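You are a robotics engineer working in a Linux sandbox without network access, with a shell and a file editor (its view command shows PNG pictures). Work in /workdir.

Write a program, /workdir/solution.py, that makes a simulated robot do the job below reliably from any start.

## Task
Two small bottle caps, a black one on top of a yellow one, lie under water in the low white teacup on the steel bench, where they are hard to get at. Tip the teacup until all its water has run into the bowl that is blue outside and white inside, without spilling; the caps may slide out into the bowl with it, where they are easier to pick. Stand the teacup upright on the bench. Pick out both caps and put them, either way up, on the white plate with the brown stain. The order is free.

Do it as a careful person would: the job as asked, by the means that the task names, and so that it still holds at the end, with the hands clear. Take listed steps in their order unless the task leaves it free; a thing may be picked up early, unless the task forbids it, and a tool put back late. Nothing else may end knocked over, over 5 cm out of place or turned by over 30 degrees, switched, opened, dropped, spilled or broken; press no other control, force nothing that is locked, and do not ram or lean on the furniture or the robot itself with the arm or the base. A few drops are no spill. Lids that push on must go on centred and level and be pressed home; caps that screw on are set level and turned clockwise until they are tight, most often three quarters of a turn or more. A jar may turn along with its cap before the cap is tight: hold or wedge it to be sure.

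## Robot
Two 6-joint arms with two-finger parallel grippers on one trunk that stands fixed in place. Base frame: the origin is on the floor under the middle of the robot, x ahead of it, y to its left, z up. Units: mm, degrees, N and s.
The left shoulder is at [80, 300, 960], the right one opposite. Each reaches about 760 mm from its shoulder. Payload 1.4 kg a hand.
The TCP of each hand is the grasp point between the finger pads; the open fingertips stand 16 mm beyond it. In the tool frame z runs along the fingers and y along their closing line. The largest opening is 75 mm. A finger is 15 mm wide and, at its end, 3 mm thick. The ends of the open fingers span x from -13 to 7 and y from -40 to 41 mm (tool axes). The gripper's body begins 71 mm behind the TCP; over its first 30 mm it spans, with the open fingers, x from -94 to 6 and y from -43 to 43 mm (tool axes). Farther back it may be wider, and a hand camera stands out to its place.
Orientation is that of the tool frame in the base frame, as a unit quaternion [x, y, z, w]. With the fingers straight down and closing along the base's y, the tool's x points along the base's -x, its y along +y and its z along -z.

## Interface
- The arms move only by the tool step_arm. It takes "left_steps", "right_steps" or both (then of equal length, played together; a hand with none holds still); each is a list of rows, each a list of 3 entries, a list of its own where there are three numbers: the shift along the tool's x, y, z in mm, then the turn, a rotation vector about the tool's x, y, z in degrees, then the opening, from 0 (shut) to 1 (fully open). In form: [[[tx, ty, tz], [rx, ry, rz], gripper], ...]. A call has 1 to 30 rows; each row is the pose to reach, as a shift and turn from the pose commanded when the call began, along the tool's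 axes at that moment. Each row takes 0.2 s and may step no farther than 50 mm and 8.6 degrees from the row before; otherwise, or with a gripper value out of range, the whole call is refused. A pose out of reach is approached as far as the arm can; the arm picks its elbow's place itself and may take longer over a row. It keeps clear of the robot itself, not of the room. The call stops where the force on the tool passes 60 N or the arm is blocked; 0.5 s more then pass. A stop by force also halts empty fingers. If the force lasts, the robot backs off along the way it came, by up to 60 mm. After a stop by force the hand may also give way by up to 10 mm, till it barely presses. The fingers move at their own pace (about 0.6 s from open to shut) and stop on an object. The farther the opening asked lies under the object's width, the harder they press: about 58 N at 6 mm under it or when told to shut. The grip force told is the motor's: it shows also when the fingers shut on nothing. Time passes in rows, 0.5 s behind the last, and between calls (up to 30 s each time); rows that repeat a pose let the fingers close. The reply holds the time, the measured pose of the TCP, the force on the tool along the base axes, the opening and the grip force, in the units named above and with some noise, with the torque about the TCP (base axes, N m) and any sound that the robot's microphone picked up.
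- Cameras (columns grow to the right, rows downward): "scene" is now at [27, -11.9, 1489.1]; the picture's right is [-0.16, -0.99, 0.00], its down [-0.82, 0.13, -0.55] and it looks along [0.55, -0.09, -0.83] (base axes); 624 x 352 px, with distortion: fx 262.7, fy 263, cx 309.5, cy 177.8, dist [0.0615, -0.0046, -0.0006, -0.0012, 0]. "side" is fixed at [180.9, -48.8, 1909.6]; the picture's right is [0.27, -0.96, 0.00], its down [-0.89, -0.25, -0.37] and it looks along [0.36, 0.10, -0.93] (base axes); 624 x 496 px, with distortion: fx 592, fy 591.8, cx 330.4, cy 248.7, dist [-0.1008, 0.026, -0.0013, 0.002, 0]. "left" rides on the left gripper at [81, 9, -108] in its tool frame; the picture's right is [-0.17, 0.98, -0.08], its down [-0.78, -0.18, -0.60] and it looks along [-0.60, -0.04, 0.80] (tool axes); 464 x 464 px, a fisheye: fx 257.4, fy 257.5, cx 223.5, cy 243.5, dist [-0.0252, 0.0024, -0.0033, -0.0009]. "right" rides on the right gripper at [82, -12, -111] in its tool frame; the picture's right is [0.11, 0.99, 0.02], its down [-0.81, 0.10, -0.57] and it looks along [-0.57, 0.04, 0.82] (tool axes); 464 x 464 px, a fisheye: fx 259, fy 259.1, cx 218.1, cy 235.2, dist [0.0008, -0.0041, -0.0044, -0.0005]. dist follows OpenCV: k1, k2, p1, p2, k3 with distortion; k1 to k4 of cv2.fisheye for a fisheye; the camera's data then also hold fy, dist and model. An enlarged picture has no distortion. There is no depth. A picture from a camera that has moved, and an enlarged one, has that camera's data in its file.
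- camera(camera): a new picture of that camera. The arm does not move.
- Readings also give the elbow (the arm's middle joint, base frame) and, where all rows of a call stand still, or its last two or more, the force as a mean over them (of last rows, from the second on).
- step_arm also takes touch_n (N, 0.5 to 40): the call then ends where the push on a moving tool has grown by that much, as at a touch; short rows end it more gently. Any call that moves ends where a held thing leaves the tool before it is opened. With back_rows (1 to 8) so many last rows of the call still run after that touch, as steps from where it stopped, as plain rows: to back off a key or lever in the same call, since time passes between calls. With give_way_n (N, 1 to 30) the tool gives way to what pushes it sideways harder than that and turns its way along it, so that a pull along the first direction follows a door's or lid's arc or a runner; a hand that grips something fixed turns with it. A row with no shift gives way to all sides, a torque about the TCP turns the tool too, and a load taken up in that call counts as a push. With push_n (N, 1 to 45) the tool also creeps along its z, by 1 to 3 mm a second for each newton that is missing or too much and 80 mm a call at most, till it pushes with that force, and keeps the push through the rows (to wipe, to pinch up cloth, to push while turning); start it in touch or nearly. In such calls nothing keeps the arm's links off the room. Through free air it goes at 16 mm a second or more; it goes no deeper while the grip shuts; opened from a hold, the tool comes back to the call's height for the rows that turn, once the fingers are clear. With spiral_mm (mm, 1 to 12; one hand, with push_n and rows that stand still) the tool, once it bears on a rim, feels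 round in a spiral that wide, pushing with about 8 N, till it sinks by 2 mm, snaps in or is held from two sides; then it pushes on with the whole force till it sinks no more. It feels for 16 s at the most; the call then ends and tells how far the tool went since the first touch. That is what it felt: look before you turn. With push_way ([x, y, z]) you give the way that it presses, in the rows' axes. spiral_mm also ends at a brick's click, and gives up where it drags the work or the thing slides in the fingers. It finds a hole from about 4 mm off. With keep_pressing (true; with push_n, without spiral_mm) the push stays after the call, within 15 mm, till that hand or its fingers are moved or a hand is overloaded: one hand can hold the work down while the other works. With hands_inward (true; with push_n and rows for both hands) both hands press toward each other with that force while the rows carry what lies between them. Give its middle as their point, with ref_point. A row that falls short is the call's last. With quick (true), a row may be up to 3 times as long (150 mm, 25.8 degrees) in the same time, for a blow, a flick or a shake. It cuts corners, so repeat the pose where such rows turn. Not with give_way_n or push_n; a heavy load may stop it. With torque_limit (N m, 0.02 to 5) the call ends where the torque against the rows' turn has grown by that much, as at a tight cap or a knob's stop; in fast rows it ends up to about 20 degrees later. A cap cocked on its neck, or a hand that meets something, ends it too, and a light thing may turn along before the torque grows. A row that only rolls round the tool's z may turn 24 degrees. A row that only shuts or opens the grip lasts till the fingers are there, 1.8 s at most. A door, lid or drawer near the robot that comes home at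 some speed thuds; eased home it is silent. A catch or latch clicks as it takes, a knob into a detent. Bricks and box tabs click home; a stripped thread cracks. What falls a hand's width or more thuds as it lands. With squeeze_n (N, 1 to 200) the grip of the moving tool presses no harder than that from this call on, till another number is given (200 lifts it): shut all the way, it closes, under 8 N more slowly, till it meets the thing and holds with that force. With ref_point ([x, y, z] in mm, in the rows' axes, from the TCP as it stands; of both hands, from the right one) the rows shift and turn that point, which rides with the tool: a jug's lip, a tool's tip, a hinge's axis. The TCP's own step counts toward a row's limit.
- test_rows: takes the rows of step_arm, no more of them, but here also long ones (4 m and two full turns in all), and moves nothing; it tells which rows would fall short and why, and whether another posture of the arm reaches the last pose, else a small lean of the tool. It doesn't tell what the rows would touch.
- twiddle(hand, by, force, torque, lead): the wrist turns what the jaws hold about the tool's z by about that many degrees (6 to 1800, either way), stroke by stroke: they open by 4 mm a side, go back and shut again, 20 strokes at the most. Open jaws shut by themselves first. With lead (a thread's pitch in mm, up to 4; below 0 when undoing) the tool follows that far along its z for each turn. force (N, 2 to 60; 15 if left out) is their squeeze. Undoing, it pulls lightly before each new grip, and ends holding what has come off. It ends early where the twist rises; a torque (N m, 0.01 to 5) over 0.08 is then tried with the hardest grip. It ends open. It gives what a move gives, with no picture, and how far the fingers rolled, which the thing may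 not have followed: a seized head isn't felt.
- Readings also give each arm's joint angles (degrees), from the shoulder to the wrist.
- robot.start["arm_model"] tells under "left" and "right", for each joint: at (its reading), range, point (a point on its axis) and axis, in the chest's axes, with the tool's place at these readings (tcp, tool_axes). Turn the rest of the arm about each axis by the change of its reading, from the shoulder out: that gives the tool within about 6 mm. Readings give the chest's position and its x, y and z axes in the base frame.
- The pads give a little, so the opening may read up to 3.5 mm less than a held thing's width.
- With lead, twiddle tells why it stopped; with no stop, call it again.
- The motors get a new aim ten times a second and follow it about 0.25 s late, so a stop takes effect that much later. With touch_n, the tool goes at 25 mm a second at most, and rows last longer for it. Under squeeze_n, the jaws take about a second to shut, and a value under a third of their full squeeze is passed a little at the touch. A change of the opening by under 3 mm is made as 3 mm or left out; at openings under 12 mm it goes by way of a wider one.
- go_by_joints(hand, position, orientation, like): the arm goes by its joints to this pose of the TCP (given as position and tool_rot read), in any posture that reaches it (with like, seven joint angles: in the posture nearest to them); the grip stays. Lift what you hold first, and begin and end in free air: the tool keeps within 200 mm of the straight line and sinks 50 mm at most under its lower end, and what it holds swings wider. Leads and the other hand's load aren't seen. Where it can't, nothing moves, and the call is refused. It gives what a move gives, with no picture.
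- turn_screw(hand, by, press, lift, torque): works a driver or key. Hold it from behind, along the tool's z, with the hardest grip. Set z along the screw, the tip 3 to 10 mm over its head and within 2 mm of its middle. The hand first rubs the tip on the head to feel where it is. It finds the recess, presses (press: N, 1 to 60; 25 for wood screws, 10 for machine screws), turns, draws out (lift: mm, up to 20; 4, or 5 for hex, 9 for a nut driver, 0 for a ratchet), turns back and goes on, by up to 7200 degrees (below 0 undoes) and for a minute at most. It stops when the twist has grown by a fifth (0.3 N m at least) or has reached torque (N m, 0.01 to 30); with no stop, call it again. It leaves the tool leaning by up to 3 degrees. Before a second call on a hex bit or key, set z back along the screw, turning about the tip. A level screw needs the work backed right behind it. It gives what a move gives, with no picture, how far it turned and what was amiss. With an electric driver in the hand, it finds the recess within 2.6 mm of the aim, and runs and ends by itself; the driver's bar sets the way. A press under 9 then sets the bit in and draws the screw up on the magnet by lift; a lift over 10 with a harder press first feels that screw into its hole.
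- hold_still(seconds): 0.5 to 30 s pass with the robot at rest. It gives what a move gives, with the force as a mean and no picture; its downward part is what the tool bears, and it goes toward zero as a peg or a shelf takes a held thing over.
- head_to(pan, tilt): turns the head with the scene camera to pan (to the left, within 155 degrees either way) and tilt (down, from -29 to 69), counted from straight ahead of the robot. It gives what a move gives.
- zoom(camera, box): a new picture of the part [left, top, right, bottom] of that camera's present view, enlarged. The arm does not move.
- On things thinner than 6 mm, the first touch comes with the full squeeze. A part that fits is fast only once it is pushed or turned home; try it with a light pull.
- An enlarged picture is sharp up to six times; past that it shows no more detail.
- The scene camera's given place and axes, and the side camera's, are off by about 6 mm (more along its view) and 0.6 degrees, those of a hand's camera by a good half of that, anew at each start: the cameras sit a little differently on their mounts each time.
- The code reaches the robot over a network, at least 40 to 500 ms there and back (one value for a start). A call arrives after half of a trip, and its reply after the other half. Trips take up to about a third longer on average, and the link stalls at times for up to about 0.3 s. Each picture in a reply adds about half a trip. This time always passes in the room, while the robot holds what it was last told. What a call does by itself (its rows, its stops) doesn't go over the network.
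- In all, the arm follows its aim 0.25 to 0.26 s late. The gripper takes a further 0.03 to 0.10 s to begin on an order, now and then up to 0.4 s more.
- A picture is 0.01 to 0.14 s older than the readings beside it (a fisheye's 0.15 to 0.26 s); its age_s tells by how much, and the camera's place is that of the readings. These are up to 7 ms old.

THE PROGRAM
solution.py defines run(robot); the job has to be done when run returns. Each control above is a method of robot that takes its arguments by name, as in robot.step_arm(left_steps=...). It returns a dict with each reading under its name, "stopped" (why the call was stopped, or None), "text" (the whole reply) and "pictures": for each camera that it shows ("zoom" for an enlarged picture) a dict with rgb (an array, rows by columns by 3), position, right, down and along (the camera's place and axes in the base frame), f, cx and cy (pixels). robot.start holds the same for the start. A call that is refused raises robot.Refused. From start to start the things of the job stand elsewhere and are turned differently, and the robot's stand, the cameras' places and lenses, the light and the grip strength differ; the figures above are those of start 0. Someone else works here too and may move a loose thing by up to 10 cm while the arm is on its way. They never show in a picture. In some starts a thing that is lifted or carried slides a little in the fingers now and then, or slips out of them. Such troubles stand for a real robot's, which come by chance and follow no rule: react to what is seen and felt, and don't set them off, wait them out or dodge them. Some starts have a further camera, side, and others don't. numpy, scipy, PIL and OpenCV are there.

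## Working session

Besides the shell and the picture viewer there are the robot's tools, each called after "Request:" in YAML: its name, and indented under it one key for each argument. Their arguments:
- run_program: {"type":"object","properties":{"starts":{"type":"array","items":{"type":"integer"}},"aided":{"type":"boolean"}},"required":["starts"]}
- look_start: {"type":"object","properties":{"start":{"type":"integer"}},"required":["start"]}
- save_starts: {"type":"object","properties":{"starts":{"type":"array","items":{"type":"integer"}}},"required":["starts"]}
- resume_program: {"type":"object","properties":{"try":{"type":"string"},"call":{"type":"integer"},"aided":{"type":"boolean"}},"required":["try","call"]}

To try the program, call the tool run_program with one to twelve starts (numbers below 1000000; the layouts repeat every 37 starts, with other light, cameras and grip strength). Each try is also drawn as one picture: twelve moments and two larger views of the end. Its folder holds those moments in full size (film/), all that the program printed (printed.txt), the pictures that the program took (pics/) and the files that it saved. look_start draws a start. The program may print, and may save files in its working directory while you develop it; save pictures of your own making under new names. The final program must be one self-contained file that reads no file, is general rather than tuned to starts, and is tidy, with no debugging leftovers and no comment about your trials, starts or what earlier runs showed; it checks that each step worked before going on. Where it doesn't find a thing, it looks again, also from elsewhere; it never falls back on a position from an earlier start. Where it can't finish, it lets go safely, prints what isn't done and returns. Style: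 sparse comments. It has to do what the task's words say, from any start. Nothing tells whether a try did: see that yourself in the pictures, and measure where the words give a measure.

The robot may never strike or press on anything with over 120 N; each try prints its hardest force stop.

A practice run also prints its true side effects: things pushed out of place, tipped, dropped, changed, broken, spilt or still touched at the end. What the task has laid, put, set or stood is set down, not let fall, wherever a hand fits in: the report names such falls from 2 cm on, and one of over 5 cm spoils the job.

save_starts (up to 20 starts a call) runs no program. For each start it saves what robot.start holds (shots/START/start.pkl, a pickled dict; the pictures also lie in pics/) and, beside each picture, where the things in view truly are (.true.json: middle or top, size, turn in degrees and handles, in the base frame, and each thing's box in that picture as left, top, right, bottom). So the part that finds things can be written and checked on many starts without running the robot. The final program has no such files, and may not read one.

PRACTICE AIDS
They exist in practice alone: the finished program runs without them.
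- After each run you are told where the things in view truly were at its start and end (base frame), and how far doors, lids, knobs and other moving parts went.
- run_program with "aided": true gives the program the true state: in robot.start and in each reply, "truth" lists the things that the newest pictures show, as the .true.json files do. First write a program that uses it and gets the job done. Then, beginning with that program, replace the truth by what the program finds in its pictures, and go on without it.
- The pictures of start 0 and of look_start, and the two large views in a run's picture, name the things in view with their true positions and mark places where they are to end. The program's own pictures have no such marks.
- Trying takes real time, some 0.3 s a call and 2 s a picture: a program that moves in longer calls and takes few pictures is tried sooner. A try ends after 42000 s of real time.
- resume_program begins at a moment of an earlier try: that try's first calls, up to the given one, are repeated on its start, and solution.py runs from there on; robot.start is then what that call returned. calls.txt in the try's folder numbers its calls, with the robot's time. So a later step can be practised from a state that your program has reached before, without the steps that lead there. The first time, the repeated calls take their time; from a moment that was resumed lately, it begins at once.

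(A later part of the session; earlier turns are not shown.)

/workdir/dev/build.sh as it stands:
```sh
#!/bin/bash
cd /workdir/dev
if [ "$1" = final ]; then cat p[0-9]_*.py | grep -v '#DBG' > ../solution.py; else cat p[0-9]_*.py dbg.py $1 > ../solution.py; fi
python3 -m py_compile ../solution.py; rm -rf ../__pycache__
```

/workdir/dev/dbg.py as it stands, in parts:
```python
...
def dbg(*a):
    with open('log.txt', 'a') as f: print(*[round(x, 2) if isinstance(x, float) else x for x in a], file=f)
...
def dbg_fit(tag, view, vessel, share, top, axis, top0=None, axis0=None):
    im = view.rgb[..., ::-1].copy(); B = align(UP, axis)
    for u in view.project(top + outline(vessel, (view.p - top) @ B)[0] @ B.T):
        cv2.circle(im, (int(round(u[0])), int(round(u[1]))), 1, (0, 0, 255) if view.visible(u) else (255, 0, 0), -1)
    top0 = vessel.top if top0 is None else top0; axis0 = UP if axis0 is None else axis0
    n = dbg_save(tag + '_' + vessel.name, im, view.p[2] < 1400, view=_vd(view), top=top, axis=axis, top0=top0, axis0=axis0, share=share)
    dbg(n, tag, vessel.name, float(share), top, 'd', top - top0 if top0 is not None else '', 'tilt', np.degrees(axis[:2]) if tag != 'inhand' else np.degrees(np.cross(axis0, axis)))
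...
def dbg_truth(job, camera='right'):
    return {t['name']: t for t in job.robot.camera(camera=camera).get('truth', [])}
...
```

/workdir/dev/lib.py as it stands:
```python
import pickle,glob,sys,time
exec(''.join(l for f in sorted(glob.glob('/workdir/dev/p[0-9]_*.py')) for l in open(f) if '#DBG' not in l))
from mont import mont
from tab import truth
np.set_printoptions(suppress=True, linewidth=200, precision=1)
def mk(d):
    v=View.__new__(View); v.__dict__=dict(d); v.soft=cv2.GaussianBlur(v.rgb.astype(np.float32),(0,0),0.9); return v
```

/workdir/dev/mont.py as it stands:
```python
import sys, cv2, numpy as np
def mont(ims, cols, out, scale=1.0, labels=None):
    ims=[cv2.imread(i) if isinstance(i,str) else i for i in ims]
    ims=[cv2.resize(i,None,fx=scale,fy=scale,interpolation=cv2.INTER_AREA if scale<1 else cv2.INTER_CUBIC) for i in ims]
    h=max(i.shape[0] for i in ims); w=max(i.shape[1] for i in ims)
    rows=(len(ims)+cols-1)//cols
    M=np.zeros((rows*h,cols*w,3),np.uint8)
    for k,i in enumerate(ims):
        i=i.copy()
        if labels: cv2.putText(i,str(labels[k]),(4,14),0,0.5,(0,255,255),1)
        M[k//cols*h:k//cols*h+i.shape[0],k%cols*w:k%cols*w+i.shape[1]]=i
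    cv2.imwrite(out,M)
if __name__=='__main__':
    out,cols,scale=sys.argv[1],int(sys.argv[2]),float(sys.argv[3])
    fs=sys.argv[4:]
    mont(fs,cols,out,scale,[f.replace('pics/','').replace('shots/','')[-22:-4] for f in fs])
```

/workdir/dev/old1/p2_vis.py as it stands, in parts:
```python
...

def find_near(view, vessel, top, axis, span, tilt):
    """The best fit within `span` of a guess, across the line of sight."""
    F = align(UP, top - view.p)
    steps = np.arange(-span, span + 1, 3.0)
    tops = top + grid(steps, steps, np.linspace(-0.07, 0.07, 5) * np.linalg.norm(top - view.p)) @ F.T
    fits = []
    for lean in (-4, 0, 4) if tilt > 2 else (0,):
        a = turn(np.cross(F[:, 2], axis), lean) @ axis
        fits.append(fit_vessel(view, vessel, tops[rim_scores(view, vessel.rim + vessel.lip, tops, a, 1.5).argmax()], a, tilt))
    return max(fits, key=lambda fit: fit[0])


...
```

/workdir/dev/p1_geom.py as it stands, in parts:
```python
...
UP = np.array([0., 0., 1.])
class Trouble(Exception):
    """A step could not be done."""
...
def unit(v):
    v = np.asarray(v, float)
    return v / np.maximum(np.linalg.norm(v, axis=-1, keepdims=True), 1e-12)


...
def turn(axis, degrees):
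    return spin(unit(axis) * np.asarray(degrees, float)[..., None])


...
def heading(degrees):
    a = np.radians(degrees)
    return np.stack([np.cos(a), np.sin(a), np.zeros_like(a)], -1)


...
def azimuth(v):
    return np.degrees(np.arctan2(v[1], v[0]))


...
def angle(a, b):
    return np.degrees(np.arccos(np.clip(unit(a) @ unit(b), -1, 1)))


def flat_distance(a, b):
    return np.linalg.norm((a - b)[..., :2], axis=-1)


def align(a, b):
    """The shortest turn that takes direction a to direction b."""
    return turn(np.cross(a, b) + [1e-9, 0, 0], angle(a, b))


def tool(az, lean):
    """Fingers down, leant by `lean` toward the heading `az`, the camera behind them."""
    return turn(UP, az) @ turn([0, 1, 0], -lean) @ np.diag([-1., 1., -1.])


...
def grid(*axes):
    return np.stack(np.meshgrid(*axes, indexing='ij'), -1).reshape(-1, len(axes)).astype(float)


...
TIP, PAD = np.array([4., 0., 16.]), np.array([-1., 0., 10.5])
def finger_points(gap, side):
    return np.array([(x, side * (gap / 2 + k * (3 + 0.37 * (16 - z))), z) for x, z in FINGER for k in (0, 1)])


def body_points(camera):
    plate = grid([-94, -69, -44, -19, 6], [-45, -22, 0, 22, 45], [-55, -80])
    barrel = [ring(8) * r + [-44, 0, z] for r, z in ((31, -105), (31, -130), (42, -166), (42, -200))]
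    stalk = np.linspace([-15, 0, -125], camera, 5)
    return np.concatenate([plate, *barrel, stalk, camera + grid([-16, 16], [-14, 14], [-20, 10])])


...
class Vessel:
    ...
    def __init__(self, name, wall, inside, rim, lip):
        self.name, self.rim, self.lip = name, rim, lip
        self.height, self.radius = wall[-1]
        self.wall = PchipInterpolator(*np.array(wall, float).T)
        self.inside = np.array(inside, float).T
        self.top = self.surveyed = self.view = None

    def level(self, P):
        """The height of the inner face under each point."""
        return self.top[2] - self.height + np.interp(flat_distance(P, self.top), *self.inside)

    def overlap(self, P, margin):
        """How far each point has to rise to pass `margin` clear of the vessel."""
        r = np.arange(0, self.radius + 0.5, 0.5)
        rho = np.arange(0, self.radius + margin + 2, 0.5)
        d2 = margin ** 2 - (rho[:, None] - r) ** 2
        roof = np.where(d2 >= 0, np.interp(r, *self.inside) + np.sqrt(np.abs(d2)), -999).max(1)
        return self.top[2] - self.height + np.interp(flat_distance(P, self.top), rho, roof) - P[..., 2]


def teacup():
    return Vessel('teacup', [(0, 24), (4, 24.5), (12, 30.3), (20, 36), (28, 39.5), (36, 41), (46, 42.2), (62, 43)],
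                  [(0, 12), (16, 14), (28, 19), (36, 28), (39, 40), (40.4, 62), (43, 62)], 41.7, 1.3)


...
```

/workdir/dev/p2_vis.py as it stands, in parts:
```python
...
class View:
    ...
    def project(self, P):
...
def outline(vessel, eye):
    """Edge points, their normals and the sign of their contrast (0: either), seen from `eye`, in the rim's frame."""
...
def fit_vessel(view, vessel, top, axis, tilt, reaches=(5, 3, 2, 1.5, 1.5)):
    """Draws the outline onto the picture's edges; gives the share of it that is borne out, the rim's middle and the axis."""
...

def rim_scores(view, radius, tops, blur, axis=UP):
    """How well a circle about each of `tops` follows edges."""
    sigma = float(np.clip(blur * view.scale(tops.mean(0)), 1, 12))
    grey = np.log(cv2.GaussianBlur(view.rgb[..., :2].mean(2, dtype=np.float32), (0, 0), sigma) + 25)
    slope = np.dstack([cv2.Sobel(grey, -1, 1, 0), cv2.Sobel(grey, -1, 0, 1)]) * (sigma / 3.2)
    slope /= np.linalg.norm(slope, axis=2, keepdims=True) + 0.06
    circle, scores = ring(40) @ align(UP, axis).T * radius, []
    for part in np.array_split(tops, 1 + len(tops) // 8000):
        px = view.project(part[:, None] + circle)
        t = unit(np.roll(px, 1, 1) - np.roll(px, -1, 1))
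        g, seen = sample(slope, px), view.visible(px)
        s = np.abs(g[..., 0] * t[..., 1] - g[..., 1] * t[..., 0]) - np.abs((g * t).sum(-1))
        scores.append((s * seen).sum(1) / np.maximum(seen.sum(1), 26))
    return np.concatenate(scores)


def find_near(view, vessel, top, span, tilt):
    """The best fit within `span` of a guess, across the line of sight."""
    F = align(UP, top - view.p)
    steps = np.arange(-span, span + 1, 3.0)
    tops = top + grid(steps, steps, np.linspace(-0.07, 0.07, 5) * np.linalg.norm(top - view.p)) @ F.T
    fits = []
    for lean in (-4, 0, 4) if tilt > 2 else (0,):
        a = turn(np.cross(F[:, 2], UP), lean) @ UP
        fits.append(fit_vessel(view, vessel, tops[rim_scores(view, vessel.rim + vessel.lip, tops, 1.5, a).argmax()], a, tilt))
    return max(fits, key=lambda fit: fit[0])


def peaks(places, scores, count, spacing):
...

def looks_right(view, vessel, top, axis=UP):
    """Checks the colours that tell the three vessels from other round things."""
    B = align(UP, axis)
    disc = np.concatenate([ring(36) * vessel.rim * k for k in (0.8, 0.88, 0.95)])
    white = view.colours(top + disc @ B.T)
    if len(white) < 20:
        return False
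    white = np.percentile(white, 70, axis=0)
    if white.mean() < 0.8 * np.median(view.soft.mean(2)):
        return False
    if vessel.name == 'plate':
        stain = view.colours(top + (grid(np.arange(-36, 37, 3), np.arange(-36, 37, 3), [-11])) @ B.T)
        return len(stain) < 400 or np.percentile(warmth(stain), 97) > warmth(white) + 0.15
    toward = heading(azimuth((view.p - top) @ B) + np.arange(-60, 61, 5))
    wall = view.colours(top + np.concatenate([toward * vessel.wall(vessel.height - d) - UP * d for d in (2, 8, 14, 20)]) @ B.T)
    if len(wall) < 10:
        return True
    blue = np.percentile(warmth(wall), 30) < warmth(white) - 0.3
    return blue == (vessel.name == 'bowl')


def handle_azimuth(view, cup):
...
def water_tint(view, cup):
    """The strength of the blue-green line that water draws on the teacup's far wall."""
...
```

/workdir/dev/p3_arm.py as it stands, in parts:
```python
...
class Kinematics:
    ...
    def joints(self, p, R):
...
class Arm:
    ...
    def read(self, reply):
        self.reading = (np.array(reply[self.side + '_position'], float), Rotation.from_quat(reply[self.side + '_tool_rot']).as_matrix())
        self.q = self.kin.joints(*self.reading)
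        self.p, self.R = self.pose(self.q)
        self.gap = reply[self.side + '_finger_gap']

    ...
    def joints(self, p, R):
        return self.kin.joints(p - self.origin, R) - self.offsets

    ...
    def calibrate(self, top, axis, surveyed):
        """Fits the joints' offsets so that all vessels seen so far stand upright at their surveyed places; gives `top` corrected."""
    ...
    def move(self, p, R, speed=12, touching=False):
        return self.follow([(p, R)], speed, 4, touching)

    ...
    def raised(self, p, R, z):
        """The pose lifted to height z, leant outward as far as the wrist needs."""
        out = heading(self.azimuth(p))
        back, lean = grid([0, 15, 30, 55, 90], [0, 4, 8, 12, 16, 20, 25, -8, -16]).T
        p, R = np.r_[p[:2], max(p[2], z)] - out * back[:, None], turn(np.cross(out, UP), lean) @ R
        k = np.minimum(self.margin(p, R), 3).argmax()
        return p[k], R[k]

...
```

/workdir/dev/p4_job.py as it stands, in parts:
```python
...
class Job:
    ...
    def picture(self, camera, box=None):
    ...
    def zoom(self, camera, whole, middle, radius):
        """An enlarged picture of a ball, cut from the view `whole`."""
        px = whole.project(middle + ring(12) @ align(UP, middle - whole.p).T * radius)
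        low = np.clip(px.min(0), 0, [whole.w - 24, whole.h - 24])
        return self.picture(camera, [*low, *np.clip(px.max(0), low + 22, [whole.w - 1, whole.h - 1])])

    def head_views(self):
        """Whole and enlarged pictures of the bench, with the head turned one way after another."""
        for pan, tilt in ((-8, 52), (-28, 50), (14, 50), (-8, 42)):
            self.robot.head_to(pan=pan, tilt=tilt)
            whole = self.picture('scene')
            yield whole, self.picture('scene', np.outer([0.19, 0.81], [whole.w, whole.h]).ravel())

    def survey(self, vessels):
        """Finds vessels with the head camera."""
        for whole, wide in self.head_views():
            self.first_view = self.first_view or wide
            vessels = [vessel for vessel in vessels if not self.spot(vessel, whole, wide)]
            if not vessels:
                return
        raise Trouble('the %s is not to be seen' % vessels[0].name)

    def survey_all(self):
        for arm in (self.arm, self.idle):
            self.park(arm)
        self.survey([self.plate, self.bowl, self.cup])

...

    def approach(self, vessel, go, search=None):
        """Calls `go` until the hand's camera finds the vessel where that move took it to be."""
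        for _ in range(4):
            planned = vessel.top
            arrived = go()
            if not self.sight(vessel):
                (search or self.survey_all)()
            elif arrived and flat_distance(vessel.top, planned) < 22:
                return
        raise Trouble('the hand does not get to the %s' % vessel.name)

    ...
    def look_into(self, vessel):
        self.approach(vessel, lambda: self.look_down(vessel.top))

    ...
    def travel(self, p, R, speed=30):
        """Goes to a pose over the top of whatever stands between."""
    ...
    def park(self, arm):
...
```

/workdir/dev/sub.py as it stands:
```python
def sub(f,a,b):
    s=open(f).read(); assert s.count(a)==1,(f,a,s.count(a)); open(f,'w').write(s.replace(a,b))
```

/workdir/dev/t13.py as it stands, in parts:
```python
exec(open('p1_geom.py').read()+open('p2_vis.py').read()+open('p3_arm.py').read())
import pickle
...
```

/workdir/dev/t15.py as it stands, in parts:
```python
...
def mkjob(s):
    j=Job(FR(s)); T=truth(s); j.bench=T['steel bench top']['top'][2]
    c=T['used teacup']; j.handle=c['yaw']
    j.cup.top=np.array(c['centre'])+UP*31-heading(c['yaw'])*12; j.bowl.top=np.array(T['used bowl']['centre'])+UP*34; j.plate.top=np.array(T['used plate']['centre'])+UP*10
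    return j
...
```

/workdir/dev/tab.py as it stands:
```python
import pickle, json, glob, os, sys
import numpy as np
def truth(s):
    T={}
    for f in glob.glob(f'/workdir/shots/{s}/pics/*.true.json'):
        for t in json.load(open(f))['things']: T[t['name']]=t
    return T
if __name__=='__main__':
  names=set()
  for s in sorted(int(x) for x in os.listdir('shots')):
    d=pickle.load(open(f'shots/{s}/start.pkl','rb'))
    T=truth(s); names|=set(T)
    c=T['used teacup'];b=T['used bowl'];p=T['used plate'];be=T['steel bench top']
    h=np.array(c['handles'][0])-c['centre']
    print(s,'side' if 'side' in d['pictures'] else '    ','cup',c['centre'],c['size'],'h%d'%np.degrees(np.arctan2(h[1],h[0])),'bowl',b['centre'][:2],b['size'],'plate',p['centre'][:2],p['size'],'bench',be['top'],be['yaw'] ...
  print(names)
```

```bash
cd /workdir/dev; cat > t16.py <<'E'
from t15 import *
j=mkjob(6); arm=j.arm
for d in ([-12,-5],[0,0],[4,25],[12,0]):
  place=j.bowl.top+np.r_[d,-50]
  for lean in (30,35,40,45):
    for off in (0,-30,30):
      R=tool(arm.azimuth(place)+off,lean); p=np.r_[place[:2],j.bench+18]-R@PAD
      F=np.r_[finger_points(39,-1),finger_points(39,1)]; B=body_points(arm.camera)
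      a=j.bowl.overlap(p+F@R.T,6)-6; b=j.bowl.overlap(p+B@R.T,7)
      if off==0 or lean==40: print(d,lean,off,'q',arm.joints(p,R).round(),arm.joints(p+UP*24,R)[2].round(),'fing',a.max().round(),F[a.argmax()].round(),'body',b.max().round(),B[b.argmax()].round())
print(arm.kin.range.T)
E
python3 t16.py | tail -27; cd ../runs; ls 016_start117 | grep jpg | tr '\n' ' '; grep -A8 "^pick" 016_start117/log.txt | grep "^   r" | cut -c1-120
```

```text
start0/d009_before_teacup 0.08 | start0/d014_after_cup 0.0 | start21/d009_before_teacup 0.07 | start21/d014_after_cup 0.0 | start3/d009_before_teacup 0.19 | start3/d014_after_cup 0.0 | start34/d009_before_teacup 0.15 | start34/d014_after_cup 0.14 | start4/d009_before_teacup 0.16 | start4/d014_after_cup 0.18 | start6/d009_before_teacup 0.19 | start6/d014_after_cup 0.0 | 
[-12, -5] 30 0 q [ 6. 82. -1. 69. 90. -0.] -4.0 fing -0.0 [  7. -48. -52.] body 4.0 [  6. -45. -55.]
[-12, -5] 35 0 q [ 6. 77.  9. 58. 90. -0.] 6.0 fing 11.0 [  7. -43. -40.] body 7.0 [  6. -45. -55.]
[-12, -5] 40 0 q [ 6. 64. 38. 38. 90. -0.] 30.0 fing 16.0 [  7. -43. -40.] body 11.0 [  6.  45. -55.]
[-12, -5] 40 -30 q [ 11.  77.  11.  57. 111.  27.] 8.0 fing 16.0 [  7. -43. -40.] body 10.0 [  6. -45. -55.]
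[-12, -5] 40 30 q [  2.  77.  11.  57.  69. -27.] 8.0 fing 16.0 [  7.  43. -40.] body 11.0 [  6. -45. -55.]
[-12, -5] 45 0 q [ 6. 57. 55. 24. 90. -0.] 51.0 fing 20.0 [  7. -43. -40.] body 15.0 [  6.  45. -55.]
[0, 0] 30 0 q [ 7. 85. -7. 71. 90. -0.] -10.0 fing -1.0 [  4. -22.  16.] body -19.0 [  6. -45. -80.]
[0, 0] 35 0 q [ 7. 80.  4. 61. 90. -0.] 1.0 fing -1.0 [  4. -22.  16.] body -11.0 [  6. -45. -55.]
[0, 0] 40 0 q [ 7. 76. 14. 50. 90. -0.] 11.0 fing 3.0 [  7.  48. -52.] body 6.0 [  6.  45. -55.]
[0, 0] 40 -30 q [ 11.  80.   6.  59. 111.  27.] 3.0 fing 3.0 [  7. -48. -52.] body 6.0 [  6.  45. -55.]
[0, 0] 40 30 q [  3.  80.   6.  59.  69. -27.] 3.0 fing 3.0 [  7. -48. -52.] body 6.0 [  6. -45. -55.]
[0, 0] 45 0 q [ 7. 61. 46. 28. 90. -0.] 41.0 fing 11.0 [  7. -48. -52.] body 15.0 [  6. -45. -55.]
[4, 25] 30 0 q [  9.  87. -10.  73.  90.  -0.] -13.0 fing 10.0 [  7.  43. -40.] body 4.0 [  6.  45. -55.]
[4, 25] 35 0 q [ 9. 82.  1. 62. 90. -0.] -3.0 fing 13.0 [  7.  38. -25.] body 7.0 [  6.  45. -55.]
[4, 25] 40 0 q [ 9. 78. 10. 52. 90. -0.] 8.0 fing 19.0 [  7.  38. -25.] body 9.0 [  6.  45. -55.]
[4, 25] 40 -30 q [ 13.  82.   2.  61. 111.  27.] -1.0 fing 28.0 [  7.  38. -25.] body 11.0 [  6.  22. -55.]
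[4, 25] 40 30 q [  5.  82.   2.  61.  69. -27.] -1.0 fing 7.0 [ 4. 22. 16.] body 10.0 [  6.  45. -55.]
[4, 25] 45 0 q [ 9. 64. 40. 31. 90. -0.] 33.0 fing 24.0 [  7.  38. -25.] body 1.0 [  6.  22. -55.]
[12, 0] 30 0 q [  7.  88. -12.  74.  90.  -0.] -15.0 fing -1.0 [  4. -22.  16.] body -34.0 [  6. -45. -55.]
[12, 0] 35 0 q [ 7. 83. -2. 63. 90. -0.] -5.0 fing -1.0 [  4. -22.  16.] body -19.0 [  6. -45. -80.]
[12, 0] 40 0 q [ 7. 79.  8. 53. 90. -0.] 6.0 fing -1.0 [  4. -22.  16.] body -8.0 [  6. -45. -80.]
[12, 0] 40 -30 q [ 11.  83.   0.  62. 111.  27.] -3.0 fing -1.0 [ 4. 22. 16.] body -8.0 [  6.  45. -80.]
[12, 0] 40 30 q [  3.  83.   0.  62.  69. -27.] -3.0 fing 1.0 [  7. -48. -52.] body 2.0 [  6. -45. -55.]
[12, 0] 45 0 q [ 7. 67. 35. 33. 90. -0.] 27.0 fing -1.0 [  4. -22.  16.] body -2.0 [  6. -45. -80.]
[[-148.  -88.    2.  -88.    2. -118.]
 [ 173.  118.  175.   88.  178.  118.]]
d001_spot_plate.jpg d002_spot_bowl.jpg d003_spot_teacup.jpg d004_sight_bowl.jpg d005_sight_teacup.jpg d006_sight_teacup.jpg d007_sight_bowl.jpg d008_sight_teacup.jpg d009_sight_bowl.jpg d010_caps_bowl.jpg d011_spot_plate.jpg d012_caps_plate.jpg d013_sight_bowl.jpg d014_caps_hover.jpg d015_sight_bowl.jpg d016_caps_bowl.jpg d017_spot_plate.jpg d018_caps_plate.jpg d019_sight_bowl.jpg d020_caps_hover.jpg d021_sight_plate.jpg d022_sight_bowl.jpg d023_caps_bowl.jpg d024_spot_plate.jpg d025_caps_plate.jpg d026_sight_bowl.jpg d027_caps_hover.jpg d028_sight_plate.jpg d029_sight_bowl.jpg d030_caps_bowl.jpg d031_spot_plate.jpg d032_caps_plate.jpg    r 104.0 [ 677 -218  985] e [-1.5 -1.2 -2.1] r0.5 F [1 0 0] q [ 44  34  80 -10] g 39.2 0.0 
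   r 106.6 [ 676 -215  932] e [-0.3  0.2  3.8] r0.3 F [-6 -1  0] q [25 47 81 -9] g 39.2 0.0 
   r 109.0 [ 676 -215  908] e [-0.9 -0.3 -1.4] r0.3 F [ 2  0 -1] q [ 37  38  81 -10] g 39.2 0.1 
   r 113.2 [ 676 -215  912] e [0. 0. 0.] r0.0 F [ 2  0 -1] q [ 37  38  81 -10] g 0.0 21.4 
   r 129.4 [ 676 -219  987] e [-0.7  0.  -1.2] r0.3 F [ 2 -1  0] q [ 44  34  81 -10] g 39.2 0.2 
   r 132.0 [ 677 -217  933] e [ 0.7 -0.5  5.9] r1.0 F [-5  0 -1] q [ 27  45  81 -10] g 39.2 0.1 
   r 134.4 [ 677 -217  909] e [0.9 1.4 6.1] r0.5 F [-3  0 -1] q [34 40 81 -9] g 39.2 0.1 
   r 136.2 [ 677 -217  909] e [ 1.6 -1.1 -5.7] r0.1 F [3 0 2] q [ 35  38  81 -10] g 39.2 0.1 
   r 170.3 [ 691 -187  983] e [ 1.4  0.1 -2.2] r0.5 F [-1  0  1] q [29 39 82  2] g 38.4 0.1 
   r 173.0 [ 690 -186  933] e [ 0.5 -0.1  3.1] r0.5 F [ 1 -1  2] q [32 37 81  1] g 38.4 0.2 
   r 175.4 [ 690 -186  909] e [-0.6  0.9 -4.3] r0.5 F [6 0 1] q [39 31 81  2] g 38.4 0.1 
```

```bash
cd /workdir/dev; cat > exp.py <<'E'

def run(robot):
    j = Job(robot); arm = j.arm
    j.survey_all(); j.look_into(j.bowl)
    for lean, d, op in ((42, (-20, 0), 39), (42, (0, 28), 39), (42, (-28, 0), 0), (30, (-28, 0), 44)):
        arm.opening = op
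        def pose():
            az = arm.azimuth(j.bowl.top)
            R = tool(az, lean); pl = j.bowl.top + heading(az) * d[0] + heading(az + 90) * d[1]
            return np.r_[pl[:2], j.bowl.top[2] - 50] - R @ PAD, R
        j.approach(j.bowl, lambda: j.travel(*arm.raised(*pose(), pose()[0][2] + 80)))
        p, R = pose()
        F = np.r_[finger_points(op, -1), finger_points(op, 1)]
        a = (j.bowl.overlap(p + F @ R.T, 6) - 6).max(); b = j.bowl.overlap(p + body_points(arm.camera) @ R.T, 7).max()
        T0 = dbg_truth(j)['used bowl']
        dbg('CASE', lean, d, op, float(a), float(b))
        for h in np.arange(max(a, b) + 6, -1, -4):
            arm.move(p + UP * h, R, 8, touching=True)
            T = dbg_truth(j)['used bowl']
            dbg('STEP', float(arm.p[2] - p[2]), (arm.p - p)[:2], np.array(T['centre']) - T0['centre'], T['tilt'], arm.last['right_ft_force'])
            if T['tilt'] > 3 or np.abs(np.array(T['centre']) - T0['centre']).max() > 2: break
        arm.move(p + UP * 60, R)
E
./build.sh exp.py
```

```text
(no output)
```

Request:
run_program:
  starts: [0]
  aided: true

```text
start 0: the program ran to its end; ended at 87 s after 84 calls; force stops 0; side effects: none; picture: runs/018_start0/film.png
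truly, at the start (base frame, mm): used teacup middle [533.0, -52.0, 882.0], turned -84.0 degrees; used bowl middle [540.0, -223.0, 885.0], turned 98.0 degrees; steel bench top top [694.0, 401.0, 851.0], turned -84.0 degrees; drink bottle cap middle [531.0, -40.0, 877.0], turned -84.0 degrees; used plate middle [471.0, 267.0, 861.0], turned -48.0 degrees; steel bench drawer middle [526.0, 382.0, 709.0], slid to 0.0 (shut 0.0, open 605.0); used paper cup middle [599.0, 400.0, 880.0], turned -110.0 degrees; used teaspoon middle [472.0, 684.0, 858.0], turned -89.0 degrees; used fork middle [394.0, 730.0, 862.0], turned -84.0 degrees
truly, at the end (base frame, mm): used teacup middle [533.0, -52.0, 882.0], turned -84.0 degrees; used bowl middle [535.0, -219.0, 885.0], turned 97.0 degrees; steel bench top top [694.0, 401.0, 851.0], turned -84.0 degrees; drink bottle cap middle [531.0, -40.0, 877.0], turned -84.0 degrees; used plate middle [471.0, 267.0, 861.0], turned -48.0 degrees; used fork middle [394.0, 730.0, 862.0], turned -84.0 degrees; used teaspoon middle [472.0, 684.0, 858.0], turned -89.0 degrees; used paper cup middle [599.0, 400.0, 880.0], turned -110.0 degrees; dish rack middle [904.0, -166.0, 916.0], turned -79.0 degrees; bread crumb middle [584.0, 691.0, 854.0], turned 70.0 degrees; water bottle middle [640.0, 661.0, 958.0], turned 115.0 degrees
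truly, parts that move: steel bench drawer slides from 0 (shut) to 605 (open) mm: 0 at the start, 0 to 0 on the way, 0 at the end
```

```bash
cd /workdir/runs; grep "CASE\|STEP" 018*/log.txt
```

```text
CASE 42 (-20, 0) 39 17.82 13.01
STEP 23.74 [-0.2 -0.9] [0. 0. 0.] 0 [-0.5, 0.1, 2.3]
STEP 19.76 [-0.3  0.9] [0. 0. 0.] 0 [-0.2, -0.4, 2.5]
STEP 16.06 [0.3 0.9] [0. 0. 0.] 0 [-0.5, -0.9, 1.5]
STEP 13.14 [0.8 0.3] [0. 0. 0.] 0 [-0.7, 0.1, 2.3]
STEP 11.71 [3.5 1.1] [0. 0. 0.] 0 [1.9, -0.6, 2.7]
STEP 10.81 [5.1 1.2] [0. 0. 0.] 0 [-1.4, -0.1, 3.1]
STEP 9.8 [6.2 1.4] [0. 0. 0.] 0 [-0.2, 0.9, 4.5]
CASE 42 (0, 28) 39 28.97 12.72
STEP 34.76 [-0.5 -0.1] [0. 0. 0.] 0 [0.3, -1.0, 1.8]
STEP 30.23 [-0.9  1. ] [0. 0. 0.] 0 [0.0, 0.3, 1.8]
STEP 24.2 [-1.7 -0.4] [0. 0. 0.] 0 [-1.5, 0.9, 0.2]
STEP 22.66 [-0.8  0.6] [0. 0. 0.] 0 [-2.8, -1.6, 1.2]
STEP 21.79 [ 2.5 -0.8] [0. 0. 0.] 0 [0.4, 0.4, 1.5]
STEP 21.04 [4.4 0.9] [0. 0. 0.] 0 [-1.0, 0.0, 2.5]
STEP 18.67 [5.8 1.3] [-1.  0.  0.] 0 [-3.4, -1.4, 3.4]
STEP 13.83 [3.7 2.1] [-2.  2.  2.] 4 [-6.5, -1.3, 2.0]
CASE 42 (-28, 0) 0 17.81 12.53
STEP 23.39 [-0.2  0.4] [0. 0. 0.] 0 [1.0, 0.0, 2.1]
STEP 19.51 [-0.3  0. ] [0. 0. 0.] 0 [-0.5, 0.7, 2.2]
STEP 14.09 [ 0.3 -0.7] [0. 0. 0.] 0 [0.4, 0.7, 2.4]
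STEP 12.75 [2.  0.1] [0. 0. 0.] 0 [0.6, 0.3, 3.1]
STEP 11.29 [3.9 0.2] [0. 0. 0.] 0 [0.8, -0.6, 2.7]
STEP 10.28 [5.  1.1] [-1.  0.  0.] 0 [0.0, 0.3, 3.7]
STEP 7.76 [7.2 2.4] [-1.  0.  0.] 0 [-3.2, -0.2, 2.4]
CASE 30 (-28, 0) 44 18.51 3.57
STEP 23.77 [-0.5 -0.3] [0. 0. 0.] 0 [-0.8, -0.2, 1.1]
STEP 19.86 [0.2 0. ] [0. 0. 0.] 0 [-1.1, -0.2, 1.0]
STEP 15.97 [-0.7 -0.1] [0. 0. 0.] 0 [-0.3, 0.9, 1.1]
STEP 12.68 [-0.   0.4] [0. 0. 0.] 0 [0.5, 0.4, 1.8]
STEP 9.61 [1.3 0.8] [0. 0. 0.] 0 [-4.3, -0.9, 1.1]
STEP 7.95 [3.4 0.5] [-1.  0.  0.] 0 [-0.1, 0.1, 2.8]
STEP 6.14 [5.7 1.1] [-1.  0.  0.] 0 [-1.2, -0.1, 2.2]
```

```bash
cd /workdir/dev; sed -i '2,4d' t15.py; cat > t17.py <<'E'
from lib import *
for f in sorted(glob.glob('../runs/01[3456]*/d*sight_teacup.pkl')):
    D=pickle.load(open(f,'rb')); V=teacup(); V.top=D['top']; v=mk(D['view']); e=v.p-V.top; el=np.degrees(np.arcsin(unit(e)[2]))
    if el<45 and D['share']>0.7: print(f[8:-17],round(el),round(float(water_tint(v,V)),2),end=' | ')
E
python3 t17.py; cd ../runs; python3 ../dev/mont.py /tmp/m.png 4 0.7 016_start1{12,13,14,17,18,19,20}/d006*.jpg 016_start116/d024*.jpg; ls 016_start114/pics | head -70 | tr '\n' ' '
```

```text
013_start0/d007 23 0.02 | 013_start0/d008 22 0.02 | 013_start0/d009 29 0.04 | 013_start0/d010 24 0.04 | 013_start11/d007 25 0.09 | 013_start11/d008 22 0.08 | 013_start11/d009 28 0.08 | 013_start11/d010 25 0.09 | 013_start5/d007 20 0.06 | 013_start5/d008 20 0.07 | 013_start5/d009 28 0.07 | 013_start5/d010 24 0.07 | 014_start0/d010 27 0.01 | 014_start0/d011 14 0.0 | 014_start0/d013 43 0.0 | 014_start21/d010 29 0.03 | 014_start21/d011 16 0.01 | 014_start3/d010 26 0.12 | 014_start3/d011 14 0.0 | 014_start34/d008 41 0.12 | 014_start34/d010 28 0.12 | 014_start34/d013 41 0.13 | 014_start4/d010 24 0.11 | 014_start6/d008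 43 0.16 | 014_start6/d010 23 0.12 | 014_start6/d011 13 0.0 | 014_start6/d013 41 0.0 | 015_start0/d006 22 0.03 | 015_start4/d006 23 0.11 | 016_start112/d006 24 0.1 | 016_start113/d006 26 0.04 | 016_start114/d006 21 0.07 | 016_start116/d024 22 0.02 | 016_start117/d006 20 0.02 | 016_start118/d006 22 0.08 | 016_start119/d006 23 0.05 | 016_start120/d006 24 0.09 | 000_left.json 000_left.png 000_right.json 000_right.png 000_scene.json 000_scene.png 000_side.json 000_side.png 005_scene.json 005_scene.png 006_zoom.json 006_zoom.png 007_zoom.json 007_zoom.png 008_zoom.json 008_zoom.png 009_zoom.json 009_zoom.png 012_right.json 012_right.png 015_right.json 015_right.png 016_zoom.json 016_zoom.png 018_right.json 018_right.png 019_zoom.json 019_zoom.png 022_zoom.json 022_zoom.png 035_scene.json 035_scene.png 036_zoom.json 036_zoom.png 037_zoom.json 037_zoom.png 038_zoom.json 038_zoom.png 039_zoom.json 039_zoom.png 040_zoom.json 040_zoom.png 041_zoom.json 041_zoom.png 043_scene.json 043_scene.png 044_zoom.json 044_zoom.png 045_zoom.json 045_zoom.png 046_zoom.json 046_zoom.png 047_zoom.json 047_zoom.png 049_scene.json 049_scene.png 050_zoom.json 050_zoom.png 051_zoom.json 051_zoom.png 052_zoom.json 052_zoom.png 053_zoom.json 053_zoom.png 055_scene.json 055_scene.png 056_zoom.json 056_zoom.png 057_zoom.json 057_zoom.png 
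```

View /tmp/m.png

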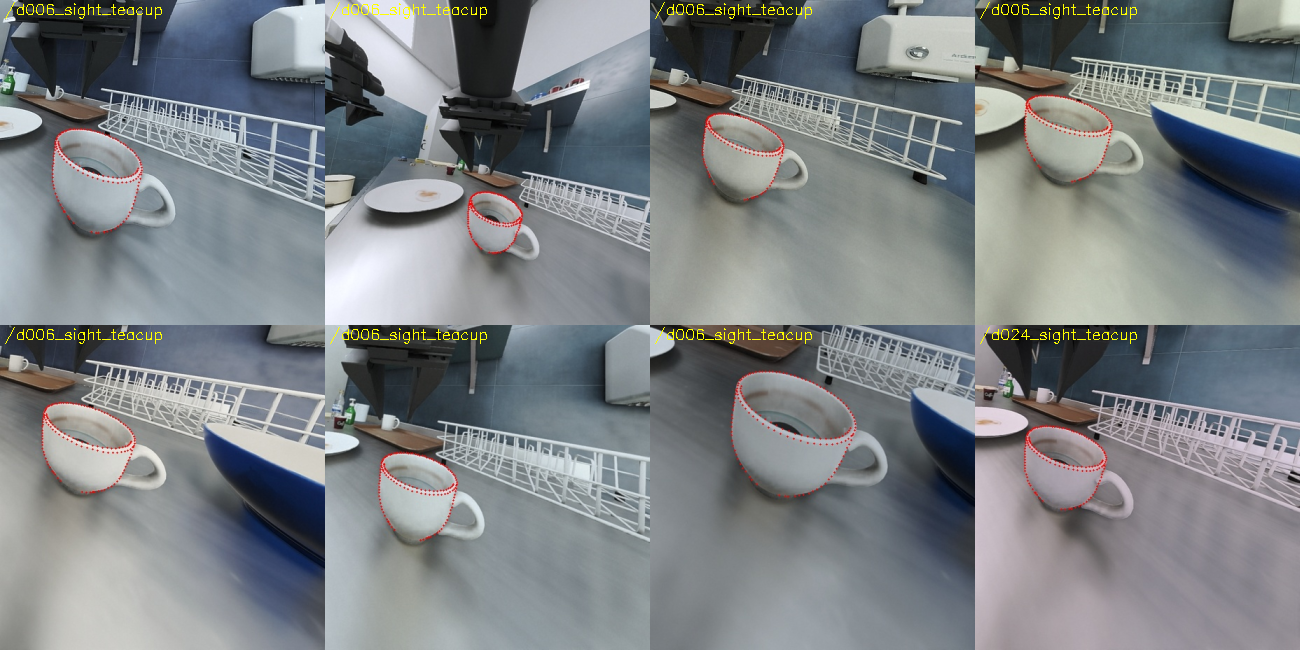

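```bash
cd /workdir/dev; python3 - <<'E'
from sub import sub
sub('p1_geom.py',"""        self.top = self.surveyed = self.view = None
""","""        self.top = self.surveyed = self.view = None
        self.axis = UP

    def upright(self):
        return self.axis[2] == 1
""")
sub('p1_geom.py',"""        return self.top[2] - self.height + np.interp(flat_distance(P, self.top), rho, roof) - P[..., 2]""",
"""        roof += self.top[2] - self.height + self.radius * np.hypot(*self.axis[:2])
        return np.interp(flat_distance(P, self.top), rho, roof) - P[..., 2]""")
sub('p2_vis.py',"def find_near(view, vessel, top, span, tilt):","def find_near(view, vessel, top, axis, span, tilt):")
sub('p2_vis.py',"a = turn(np.cross(F[:, 2], UP), lean) @ UP","a = turn(np.cross(F[:, 2], axis), lean) @ axis")
sub('p2_vis.py',"def rim_scores(view, radius, tops, blur, axis=UP):","def rim_scores(view, radius, tops, blur, axis):")
sub('p2_vis.py',"def looks_right(view, vessel, top, axis=UP):","def looks_right(view, vessel, top, axis):")
s=open('p4_job.py').read()
a=s.index("    def survey(self, vessels):"); b=s.index("    def approach(")
s=s[:a]+'''    def stances(self, vessel):
        """The ways a vessel may stand: upright, or, for the teacup, leaning on its handle."""
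        yield UP
        if vessel is self.cup and self.handle is not None:
            yield from turn(heading(self.handle + 90 + np.array([0, -25, 25, -50, 50])), np.full(5, 40)) @ UP

    def survey(self, vessels):
        """Finds vessels with the head camera."""
        for whole, wide in self.head_views():
            self.first_view = self.first_view or wide
            vessels = [v for v in vessels if not any(self.spot(v, axis, whole, wide) for axis in self.stances(v))]
            if not vessels:
                return
        raise Trouble('the %s is not to be seen' % vessels[0].name)

    def survey_all(self):
        for arm in (self.arm, self.idle):
            self.park(arm)
        self.survey([self.plate, self.bowl, self.cup])

    def spot(self, vessel, stance, whole, wide):
        upright, found = stance is UP, []
        for level in self.arm.kin.hub[2] - np.arange(50, 180, 20) if self.bench is None else [self.bench]:
            tops = grid(np.arange(270, 840, 4), np.arange(-580, 440, 4), [level + vessel.height])
            found += peaks(tops, rim_scores(wide, vessel.radius, tops, 2, stance), 4, 30)
        found = [top for score, top in sorted(found, key=lambda f: -f[0]) if score > 0.3 and looks_right(wide, vessel, top, stance)]
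        for top in found[:3 if upright else 1]:
            view = self.zoom('scene', whole, top - stance * vessel.height / 3, vessel.radius + 40)
            share, top, axis = find_near(view, vessel, top, stance, 9, 0.6 if upright else 8)
            dbg_fit('spot', view, vessel, share, top, axis)  #DBG
            bench = top[2] - vessel.height if self.bench is None else self.bench
            if share > 0.58 and abs(top[2] - vessel.height - bench) < 22 and looks_right(view, vessel, top, axis):
                vessel.top = vessel.surveyed = view.p + (top - view.p) * (bench + vessel.height - view.p[2]) / (top - view.p)[2]
                self.bench, vessel.view, vessel.axis = bench, view, UP if upright else axis
                if vessel is self.cup:
                    self.handle = handle_azimuth(view, vessel) if upright else azimuth(axis)
                return True
        return False

    def sight(self, vessel):
        """Measures a vessel with the hand's camera, which shares the errors of the arm's readings."""
        arm, whole = self.arm, self.picture(self.arm.side)
        slack = 33 if len(arm.sightings) < 2 else 18
        around = vessel.top + grid(np.arange(-120, 121, 4), np.arange(-120, 121, 4), [0])
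        for _, guess in [(1, vessel.top)] + peaks(around, rim_scores(whole, vessel.radius, around, 3, vessel.axis), 2, 25):
            view = self.zoom(arm.side, whole, guess - vessel.axis * 20, vessel.radius + 35) if vessel is self.cup else whole
            share, top, axis = find_near(view, vessel, guess, vessel.axis, slack, 4)
            dbg_fit('sight', view, vessel, share, top, axis)  #DBG
            if share > 0.7 and angle(axis, vessel.axis) < 0.4 * slack and abs(top[2] - vessel.top[2]) < 0.8 * slack:
                if flat_distance(top, vessel.surveyed) > slack:
                    vessel.surveyed = np.r_[top[:2], self.bench + vessel.height]
                p, R = arm.p, arm.R
                vessel.top, vessel.view = arm.calibrate(top, axis, vessel.surveyed) if vessel.upright() else top, view
                view.p, view.R = arm.p + arm.R @ R.T @ (view.p - p), arm.R @ R.T @ view.R
                return True
        return False

'''+s[b:]
open('p4_job.py','w').write(s)
E
cat > t18.py <<'E'
from lib import *
import json
for f in sorted(glob.glob('../runs/01[56]*/d*spot_teacup.pkl')):
    D=pickle.load(open(f,'rb')); V=teacup(); V.top=D['top']; v=mk(D['view'])
    if D['share']>0.7: print(f[17:-16],round(float(water_tint(v,V)),2),end=' | ')
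print()
from PIL import Image
def ld(f):
    d=json.load(open(f+'.json')); d['rgb']=np.array(Image.open(f+'.png').convert('RGB')); return View(d)
V=teacup()
for w,z in (('036','d009'),('044','d012'),('050','d015'),('056','d018')):
  wide=ld('../runs/016_start114/pics/%s_zoom'%w); v=mk(pickle.load(open('../runs/016_start114/%s_spot_teacup.pkl'%z,'rb'))['view'])
  for ax in turn(heading(-84+90+np.array([0,-25,25,50])),np.full(4,40))@UP:
    tops=grid(np.arange(270, 840, 4), np.arange(-580, 440, 4), [848+62]); f=peaks(tops,rim_scores(wide,43,tops,2,ax),3,30)
    s,top,a=find_near(v,V,f[0][1],ax,9,8)
    print(w,[(round(s,2),t[:2],looks_right(wide,V,t,ax)) for s,t in f[:2]],round(s,2),top,round(angle(a,UP)),round(azimuth(a)))
E
python3 t18.py | sed 's/np.float64//g; s/array//g;s/np.//g'
```

```text
0/d003 0.06 | 4/d003 0.18 | 112/d003 0.13 | 112/d013 0.0 | 112/d019 0.0 | 112/d025 0.0 | 112/d031 0.0 | 113/d003 0.08 | 114/d003 0.13 | 116/d003 0.06 | 116/d010 0.05 | 116/d016 0.06 | 116/d022 0.06 | 116/d031 0.0 | 116/d037 0.0 | 116/d043 0.0 | 116/d049 0.0 | 117/d003 0.06 | 118/d003 0.12 | 119/d003 0.09 | 120/d003 0.1 | 
036 [((0.47), ([ 410., -540.]), False), ((0.38), ([ 378., -532.]), True_)] 0.0 [ 372.5 -509.1  949.4] 44 -82
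036 [((0.41), ([554., -76.]), True_), ((0.38), ([ 566., -332.]), False_)] 0.35 [553.9 -72.7 909.2] 46 -111
036 [((0.62), ([ 622., -436.]), True_), ((0.52), ([ 574., -540.]), False)] 0.0 [ 574.4 -417.2  952.5] 44 -57
036 [((0.59), ([ 618., -448.]), False), ((0.52), ([ 570., -556.]), False)] 0.0 [ 570.4 -428.2  952.4] 44 -34
044 [((0.47), ([ 406., -560.]), False), ((0.41), ([ 378., -548.]), True_)] 0.0 [ 368.4 -529.8  949.7] 44 -82
044 [((0.43), ([554., -76.]), True_), ((0.37), ([ 566., -336.]), False_)] 0.37 [566.7 -77.1 894.7] 38 -122
044 [((0.63), ([ 622., -440.]), False), ((0.58), ([ 570., -556.]), False)] 0.0 [ 574.5 -423.1  953. ] 44 -57
044 [((0.54), ([ 634., -420.]), True_), ((0.53), ([ 574., -564.]), False)] 0.0 [ 586.3 -404.7  953.3] 44 -34
050 [((0.39), ([594., 400.]), True_), ((0.36), ([602., 124.]), True_)] 0.0 [562.8 376.  960.6] 41 -78
050 [((0.45), ([554., -72.]), True_), ((0.36), ([594., 400.]), True_)] 0.31 [562.8 -73.6 898. ] 40 -118
050 [((0.56), ([ 626., -428.]), True_), ((0.48), ([ 598., -448.]), True_)] 0.0 [ 577.7 -407.4  952.5] 44 -57
050 [((0.65), ([ 622., -432.]), True_), ((0.44), ([ 642., -404.]), True_)] 0.0 [ 573.9 -411.   952.4] 44 -34
056 [((0.52), ([ 410., -552.]), True_), ((0.4), ([ 378., -556.]), True_)] 0.0 [ 372.9 -520.   950.2] 44 -82
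056 [((0.43), ([558., -76.]), True_), ((0.38), ([ 834., -388.]), True_)] 0.28 [556.4 -75.7 908.9] 41 -115
056 [((0.61), ([ 626., -436.]), True_), ((0.57), ([ 582., -548.]), False)] 0.0 [ 578.7 -417.3  953.5] 44 -57
056 [((0.57), ([ 626., -436.]), True_), ((0.53), ([ 582., -564.]), False)] 0.0 [ 578.7 -417.3  953.5] 44 -34
```

```bash
cd /workdir/dev; cat > t18.py <<'E'
from lib import *
import json
from PIL import Image
def ld(f):
    d=json.load(open(f+'.json')); d['rgb']=np.array(Image.open(f+'.png').convert('RGB')); return View(d)
V=teacup(); ims=[]
for w,z in (('036','d009'),('044','d012'),('050','d015'),('056','d018')):
  wide=ld('../runs/016_start114/pics/%s_zoom'%w); v=mk(pickle.load(open('../runs/016_start114/%s_spot_teacup.pkl'%z,'rb'))['view'])
  res=[]; t0=time.time()
  tops=np.array([557,-96,848+62])+grid(np.arange(-100,101, 4), np.arange(-100,101, 4), [0])
  for az,tl in grid(np.arange(-60,61,12),[28,35,42]):
    ax=turn(heading(-84+90+az),tl)@UP
    s=rim_scores(wide,43,tops,2,ax); res.append((s.max(),az,tl,tops[s.argmax()],ax))
  res.sort(key=lambda r:-r[0]); print(time.time()-t0)
  for s,az,tl,top,ax in res[:3]:
    sh,top2,a=find_near(v,V,top,ax,9,8)
    print(w,round(s,2),az,tl,top,round(sh,2),top2,round(angle(a,UP)),round(azimuth(a)),looks_right(v,V,top2,a))
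    if s==res[0][0]:
      im=v.rgb[...,::-1].copy(); B=align(UP,a)
      for u in v.project(top2+outline(V,(v.p-top2)@B)[0]@B.T): cv2.circle(im,(int(round(u[0])),int(round(u[1]))),1,(0,0,255),-1)
      cv2.imwrite('/tmp/t%s.jpg'%w,im)
E
python3 t18.py; python3 mont.py /tmp/m.png 2 0.8 /tmp/t0{36,44,50,56}.jpg
```

```text
0.5833988189697266
036 0.56 12.0 35.0 [573. -84. 910.] 0.64 [569.6 -87.  909.5] 37 -69 True
036 0.54 -48.0 28.0 [553. -72. 910.] 0.4 [585.5 -79.  872.4] 22 -137 True
036 0.53 -36.0 28.0 [553. -72. 910.] 0.37 [586.8 -79.  870.7] 25 -134 True
0.5335609912872314
044 0.56 12.0 35.0 [569. -88. 910.] 0.71 [570.5 -88.2 909.2] 37 -68 True
044 0.56 -36.0 28.0 [557. -76. 910.] 0.42 [536.2 -72.9 931.2] 32 -111 True
044 0.54 -48.0 28.0 [553. -76. 910.] 0.4 [586.  -79.3 872.5] 24 -134 True
0.529620885848999
050 0.58 12.0 35.0 [569. -84. 910.] 0.56 [569.1 -85.8 909.8] 37 -67 True
050 0.53 -36.0 28.0 [553. -72. 910.] 0.33 [568.3 -75.7 891.9] 35 -122 True
050 0.53 -48.0 28.0 [553. -72. 910.] 0.37 [588.  -79.2 867.8] 23 -139 True
0.6186697483062744
056 0.58 12.0 35.0 [573. -84. 910.] 0.65 [569.8 -87.3 910.6] 37 -68 True
056 0.54 -36.0 28.0 [557. -72. 910.] 0.35 [583.8 -77.7 872.1] 31 -141 True
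056 0.54 -36.0 35.0 [557. -72. 910.] 0.32 [578.7 -76.9 878.9] 34 -136 True
```

View /tmp/m.png

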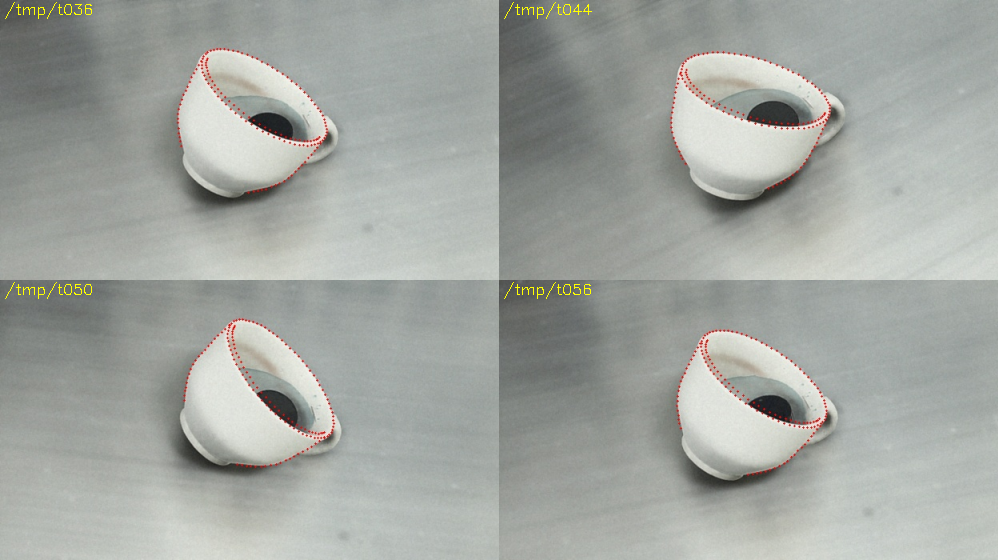

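```bash
cd /workdir/dev; cat > t18.py <<'E'
from lib import *
import json
from PIL import Image
def ld(f):
    d=json.load(open(f+'.json')); d['rgb']=np.array(Image.open(f+'.png').convert('RGB')); return View(d)
V=teacup(); ims=[]
for w,z in (('036','d009'),('044','d012'),('050','d015'),('056','d018')):
  wide=ld('../runs/016_start114/pics/%s_zoom'%w); v=mk(pickle.load(open('../runs/016_start114/%s_spot_teacup.pkl'%z,'rb'))['view'])
  t0=time.time()
  tops=np.array([557,-96,848+62])+grid(np.arange(-90,91, 3), np.arange(-90,91, 3), [0])
  axes=turn(heading(-84+np.arange(30,151,5)),38)@UP
  g=[tops[rim_scores(wide,43,tops,2,a).argmax()] for a in axes]
  fits=[fit_vessel(v,V,t,a,8,(8,5,3,2,1.5,1.5)) for t,a in zip(g,axes)]
  print(time.time()-t0,np.median(g,0),[(int(100*f[0])) for f in fits])
  sh,top,a=max(fits,key=lambda f:f[0]); print(sh,top,angle(a,UP),azimuth(a))
E
python3 t18.py
```

```text
1.0109002590179443 [554. -84. 910.] [36, 34, 31, 33, 29, 31, 31, 27, 28, 44, 40, 60, 58, 61, 63, 59, 61, 57, 61, 49, 16, 23, 26, 26, 20]
0.6394557823129252 [569.2 -86.9 910. ] 36.96829930549122 -68.4490365344352
1.01873779296875 [554. -87. 910.] [35, 29, 29, 32, 30, 26, 28, 39, 26, 44, 37, 32, 68, 68, 67, 65, 70, 68, 37, 53, 47, 29, 26, 29, 21]
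0.7006802721088435 [570.5 -88.1 909.6] 36.75393328330833 -67.16209157731294
1.0281541347503662 [554. -81. 910.] [35, 34, 34, 31, 36, 26, 26, 29, 27, 27, 36, 38, 63, 52, 49, 62, 60, 63, 56, 55, 17, 25, 24, 26, 20]
0.6394557823129252 [569.7 -86.  908.3] 36.90543101026201 -68.9537077620793
1.015413761138916 [557. -75. 910.] [33, 35, 32, 32, 31, 31, 30, 30, 31, 40, 39, 39, 41, 63, 64, 65, 60, 56, 49, 52, 31, 23, 27, 25, 22]
0.6598639455782312 [569.8 -87.3 910.5] 36.988779386486684 -67.8580194474846
```

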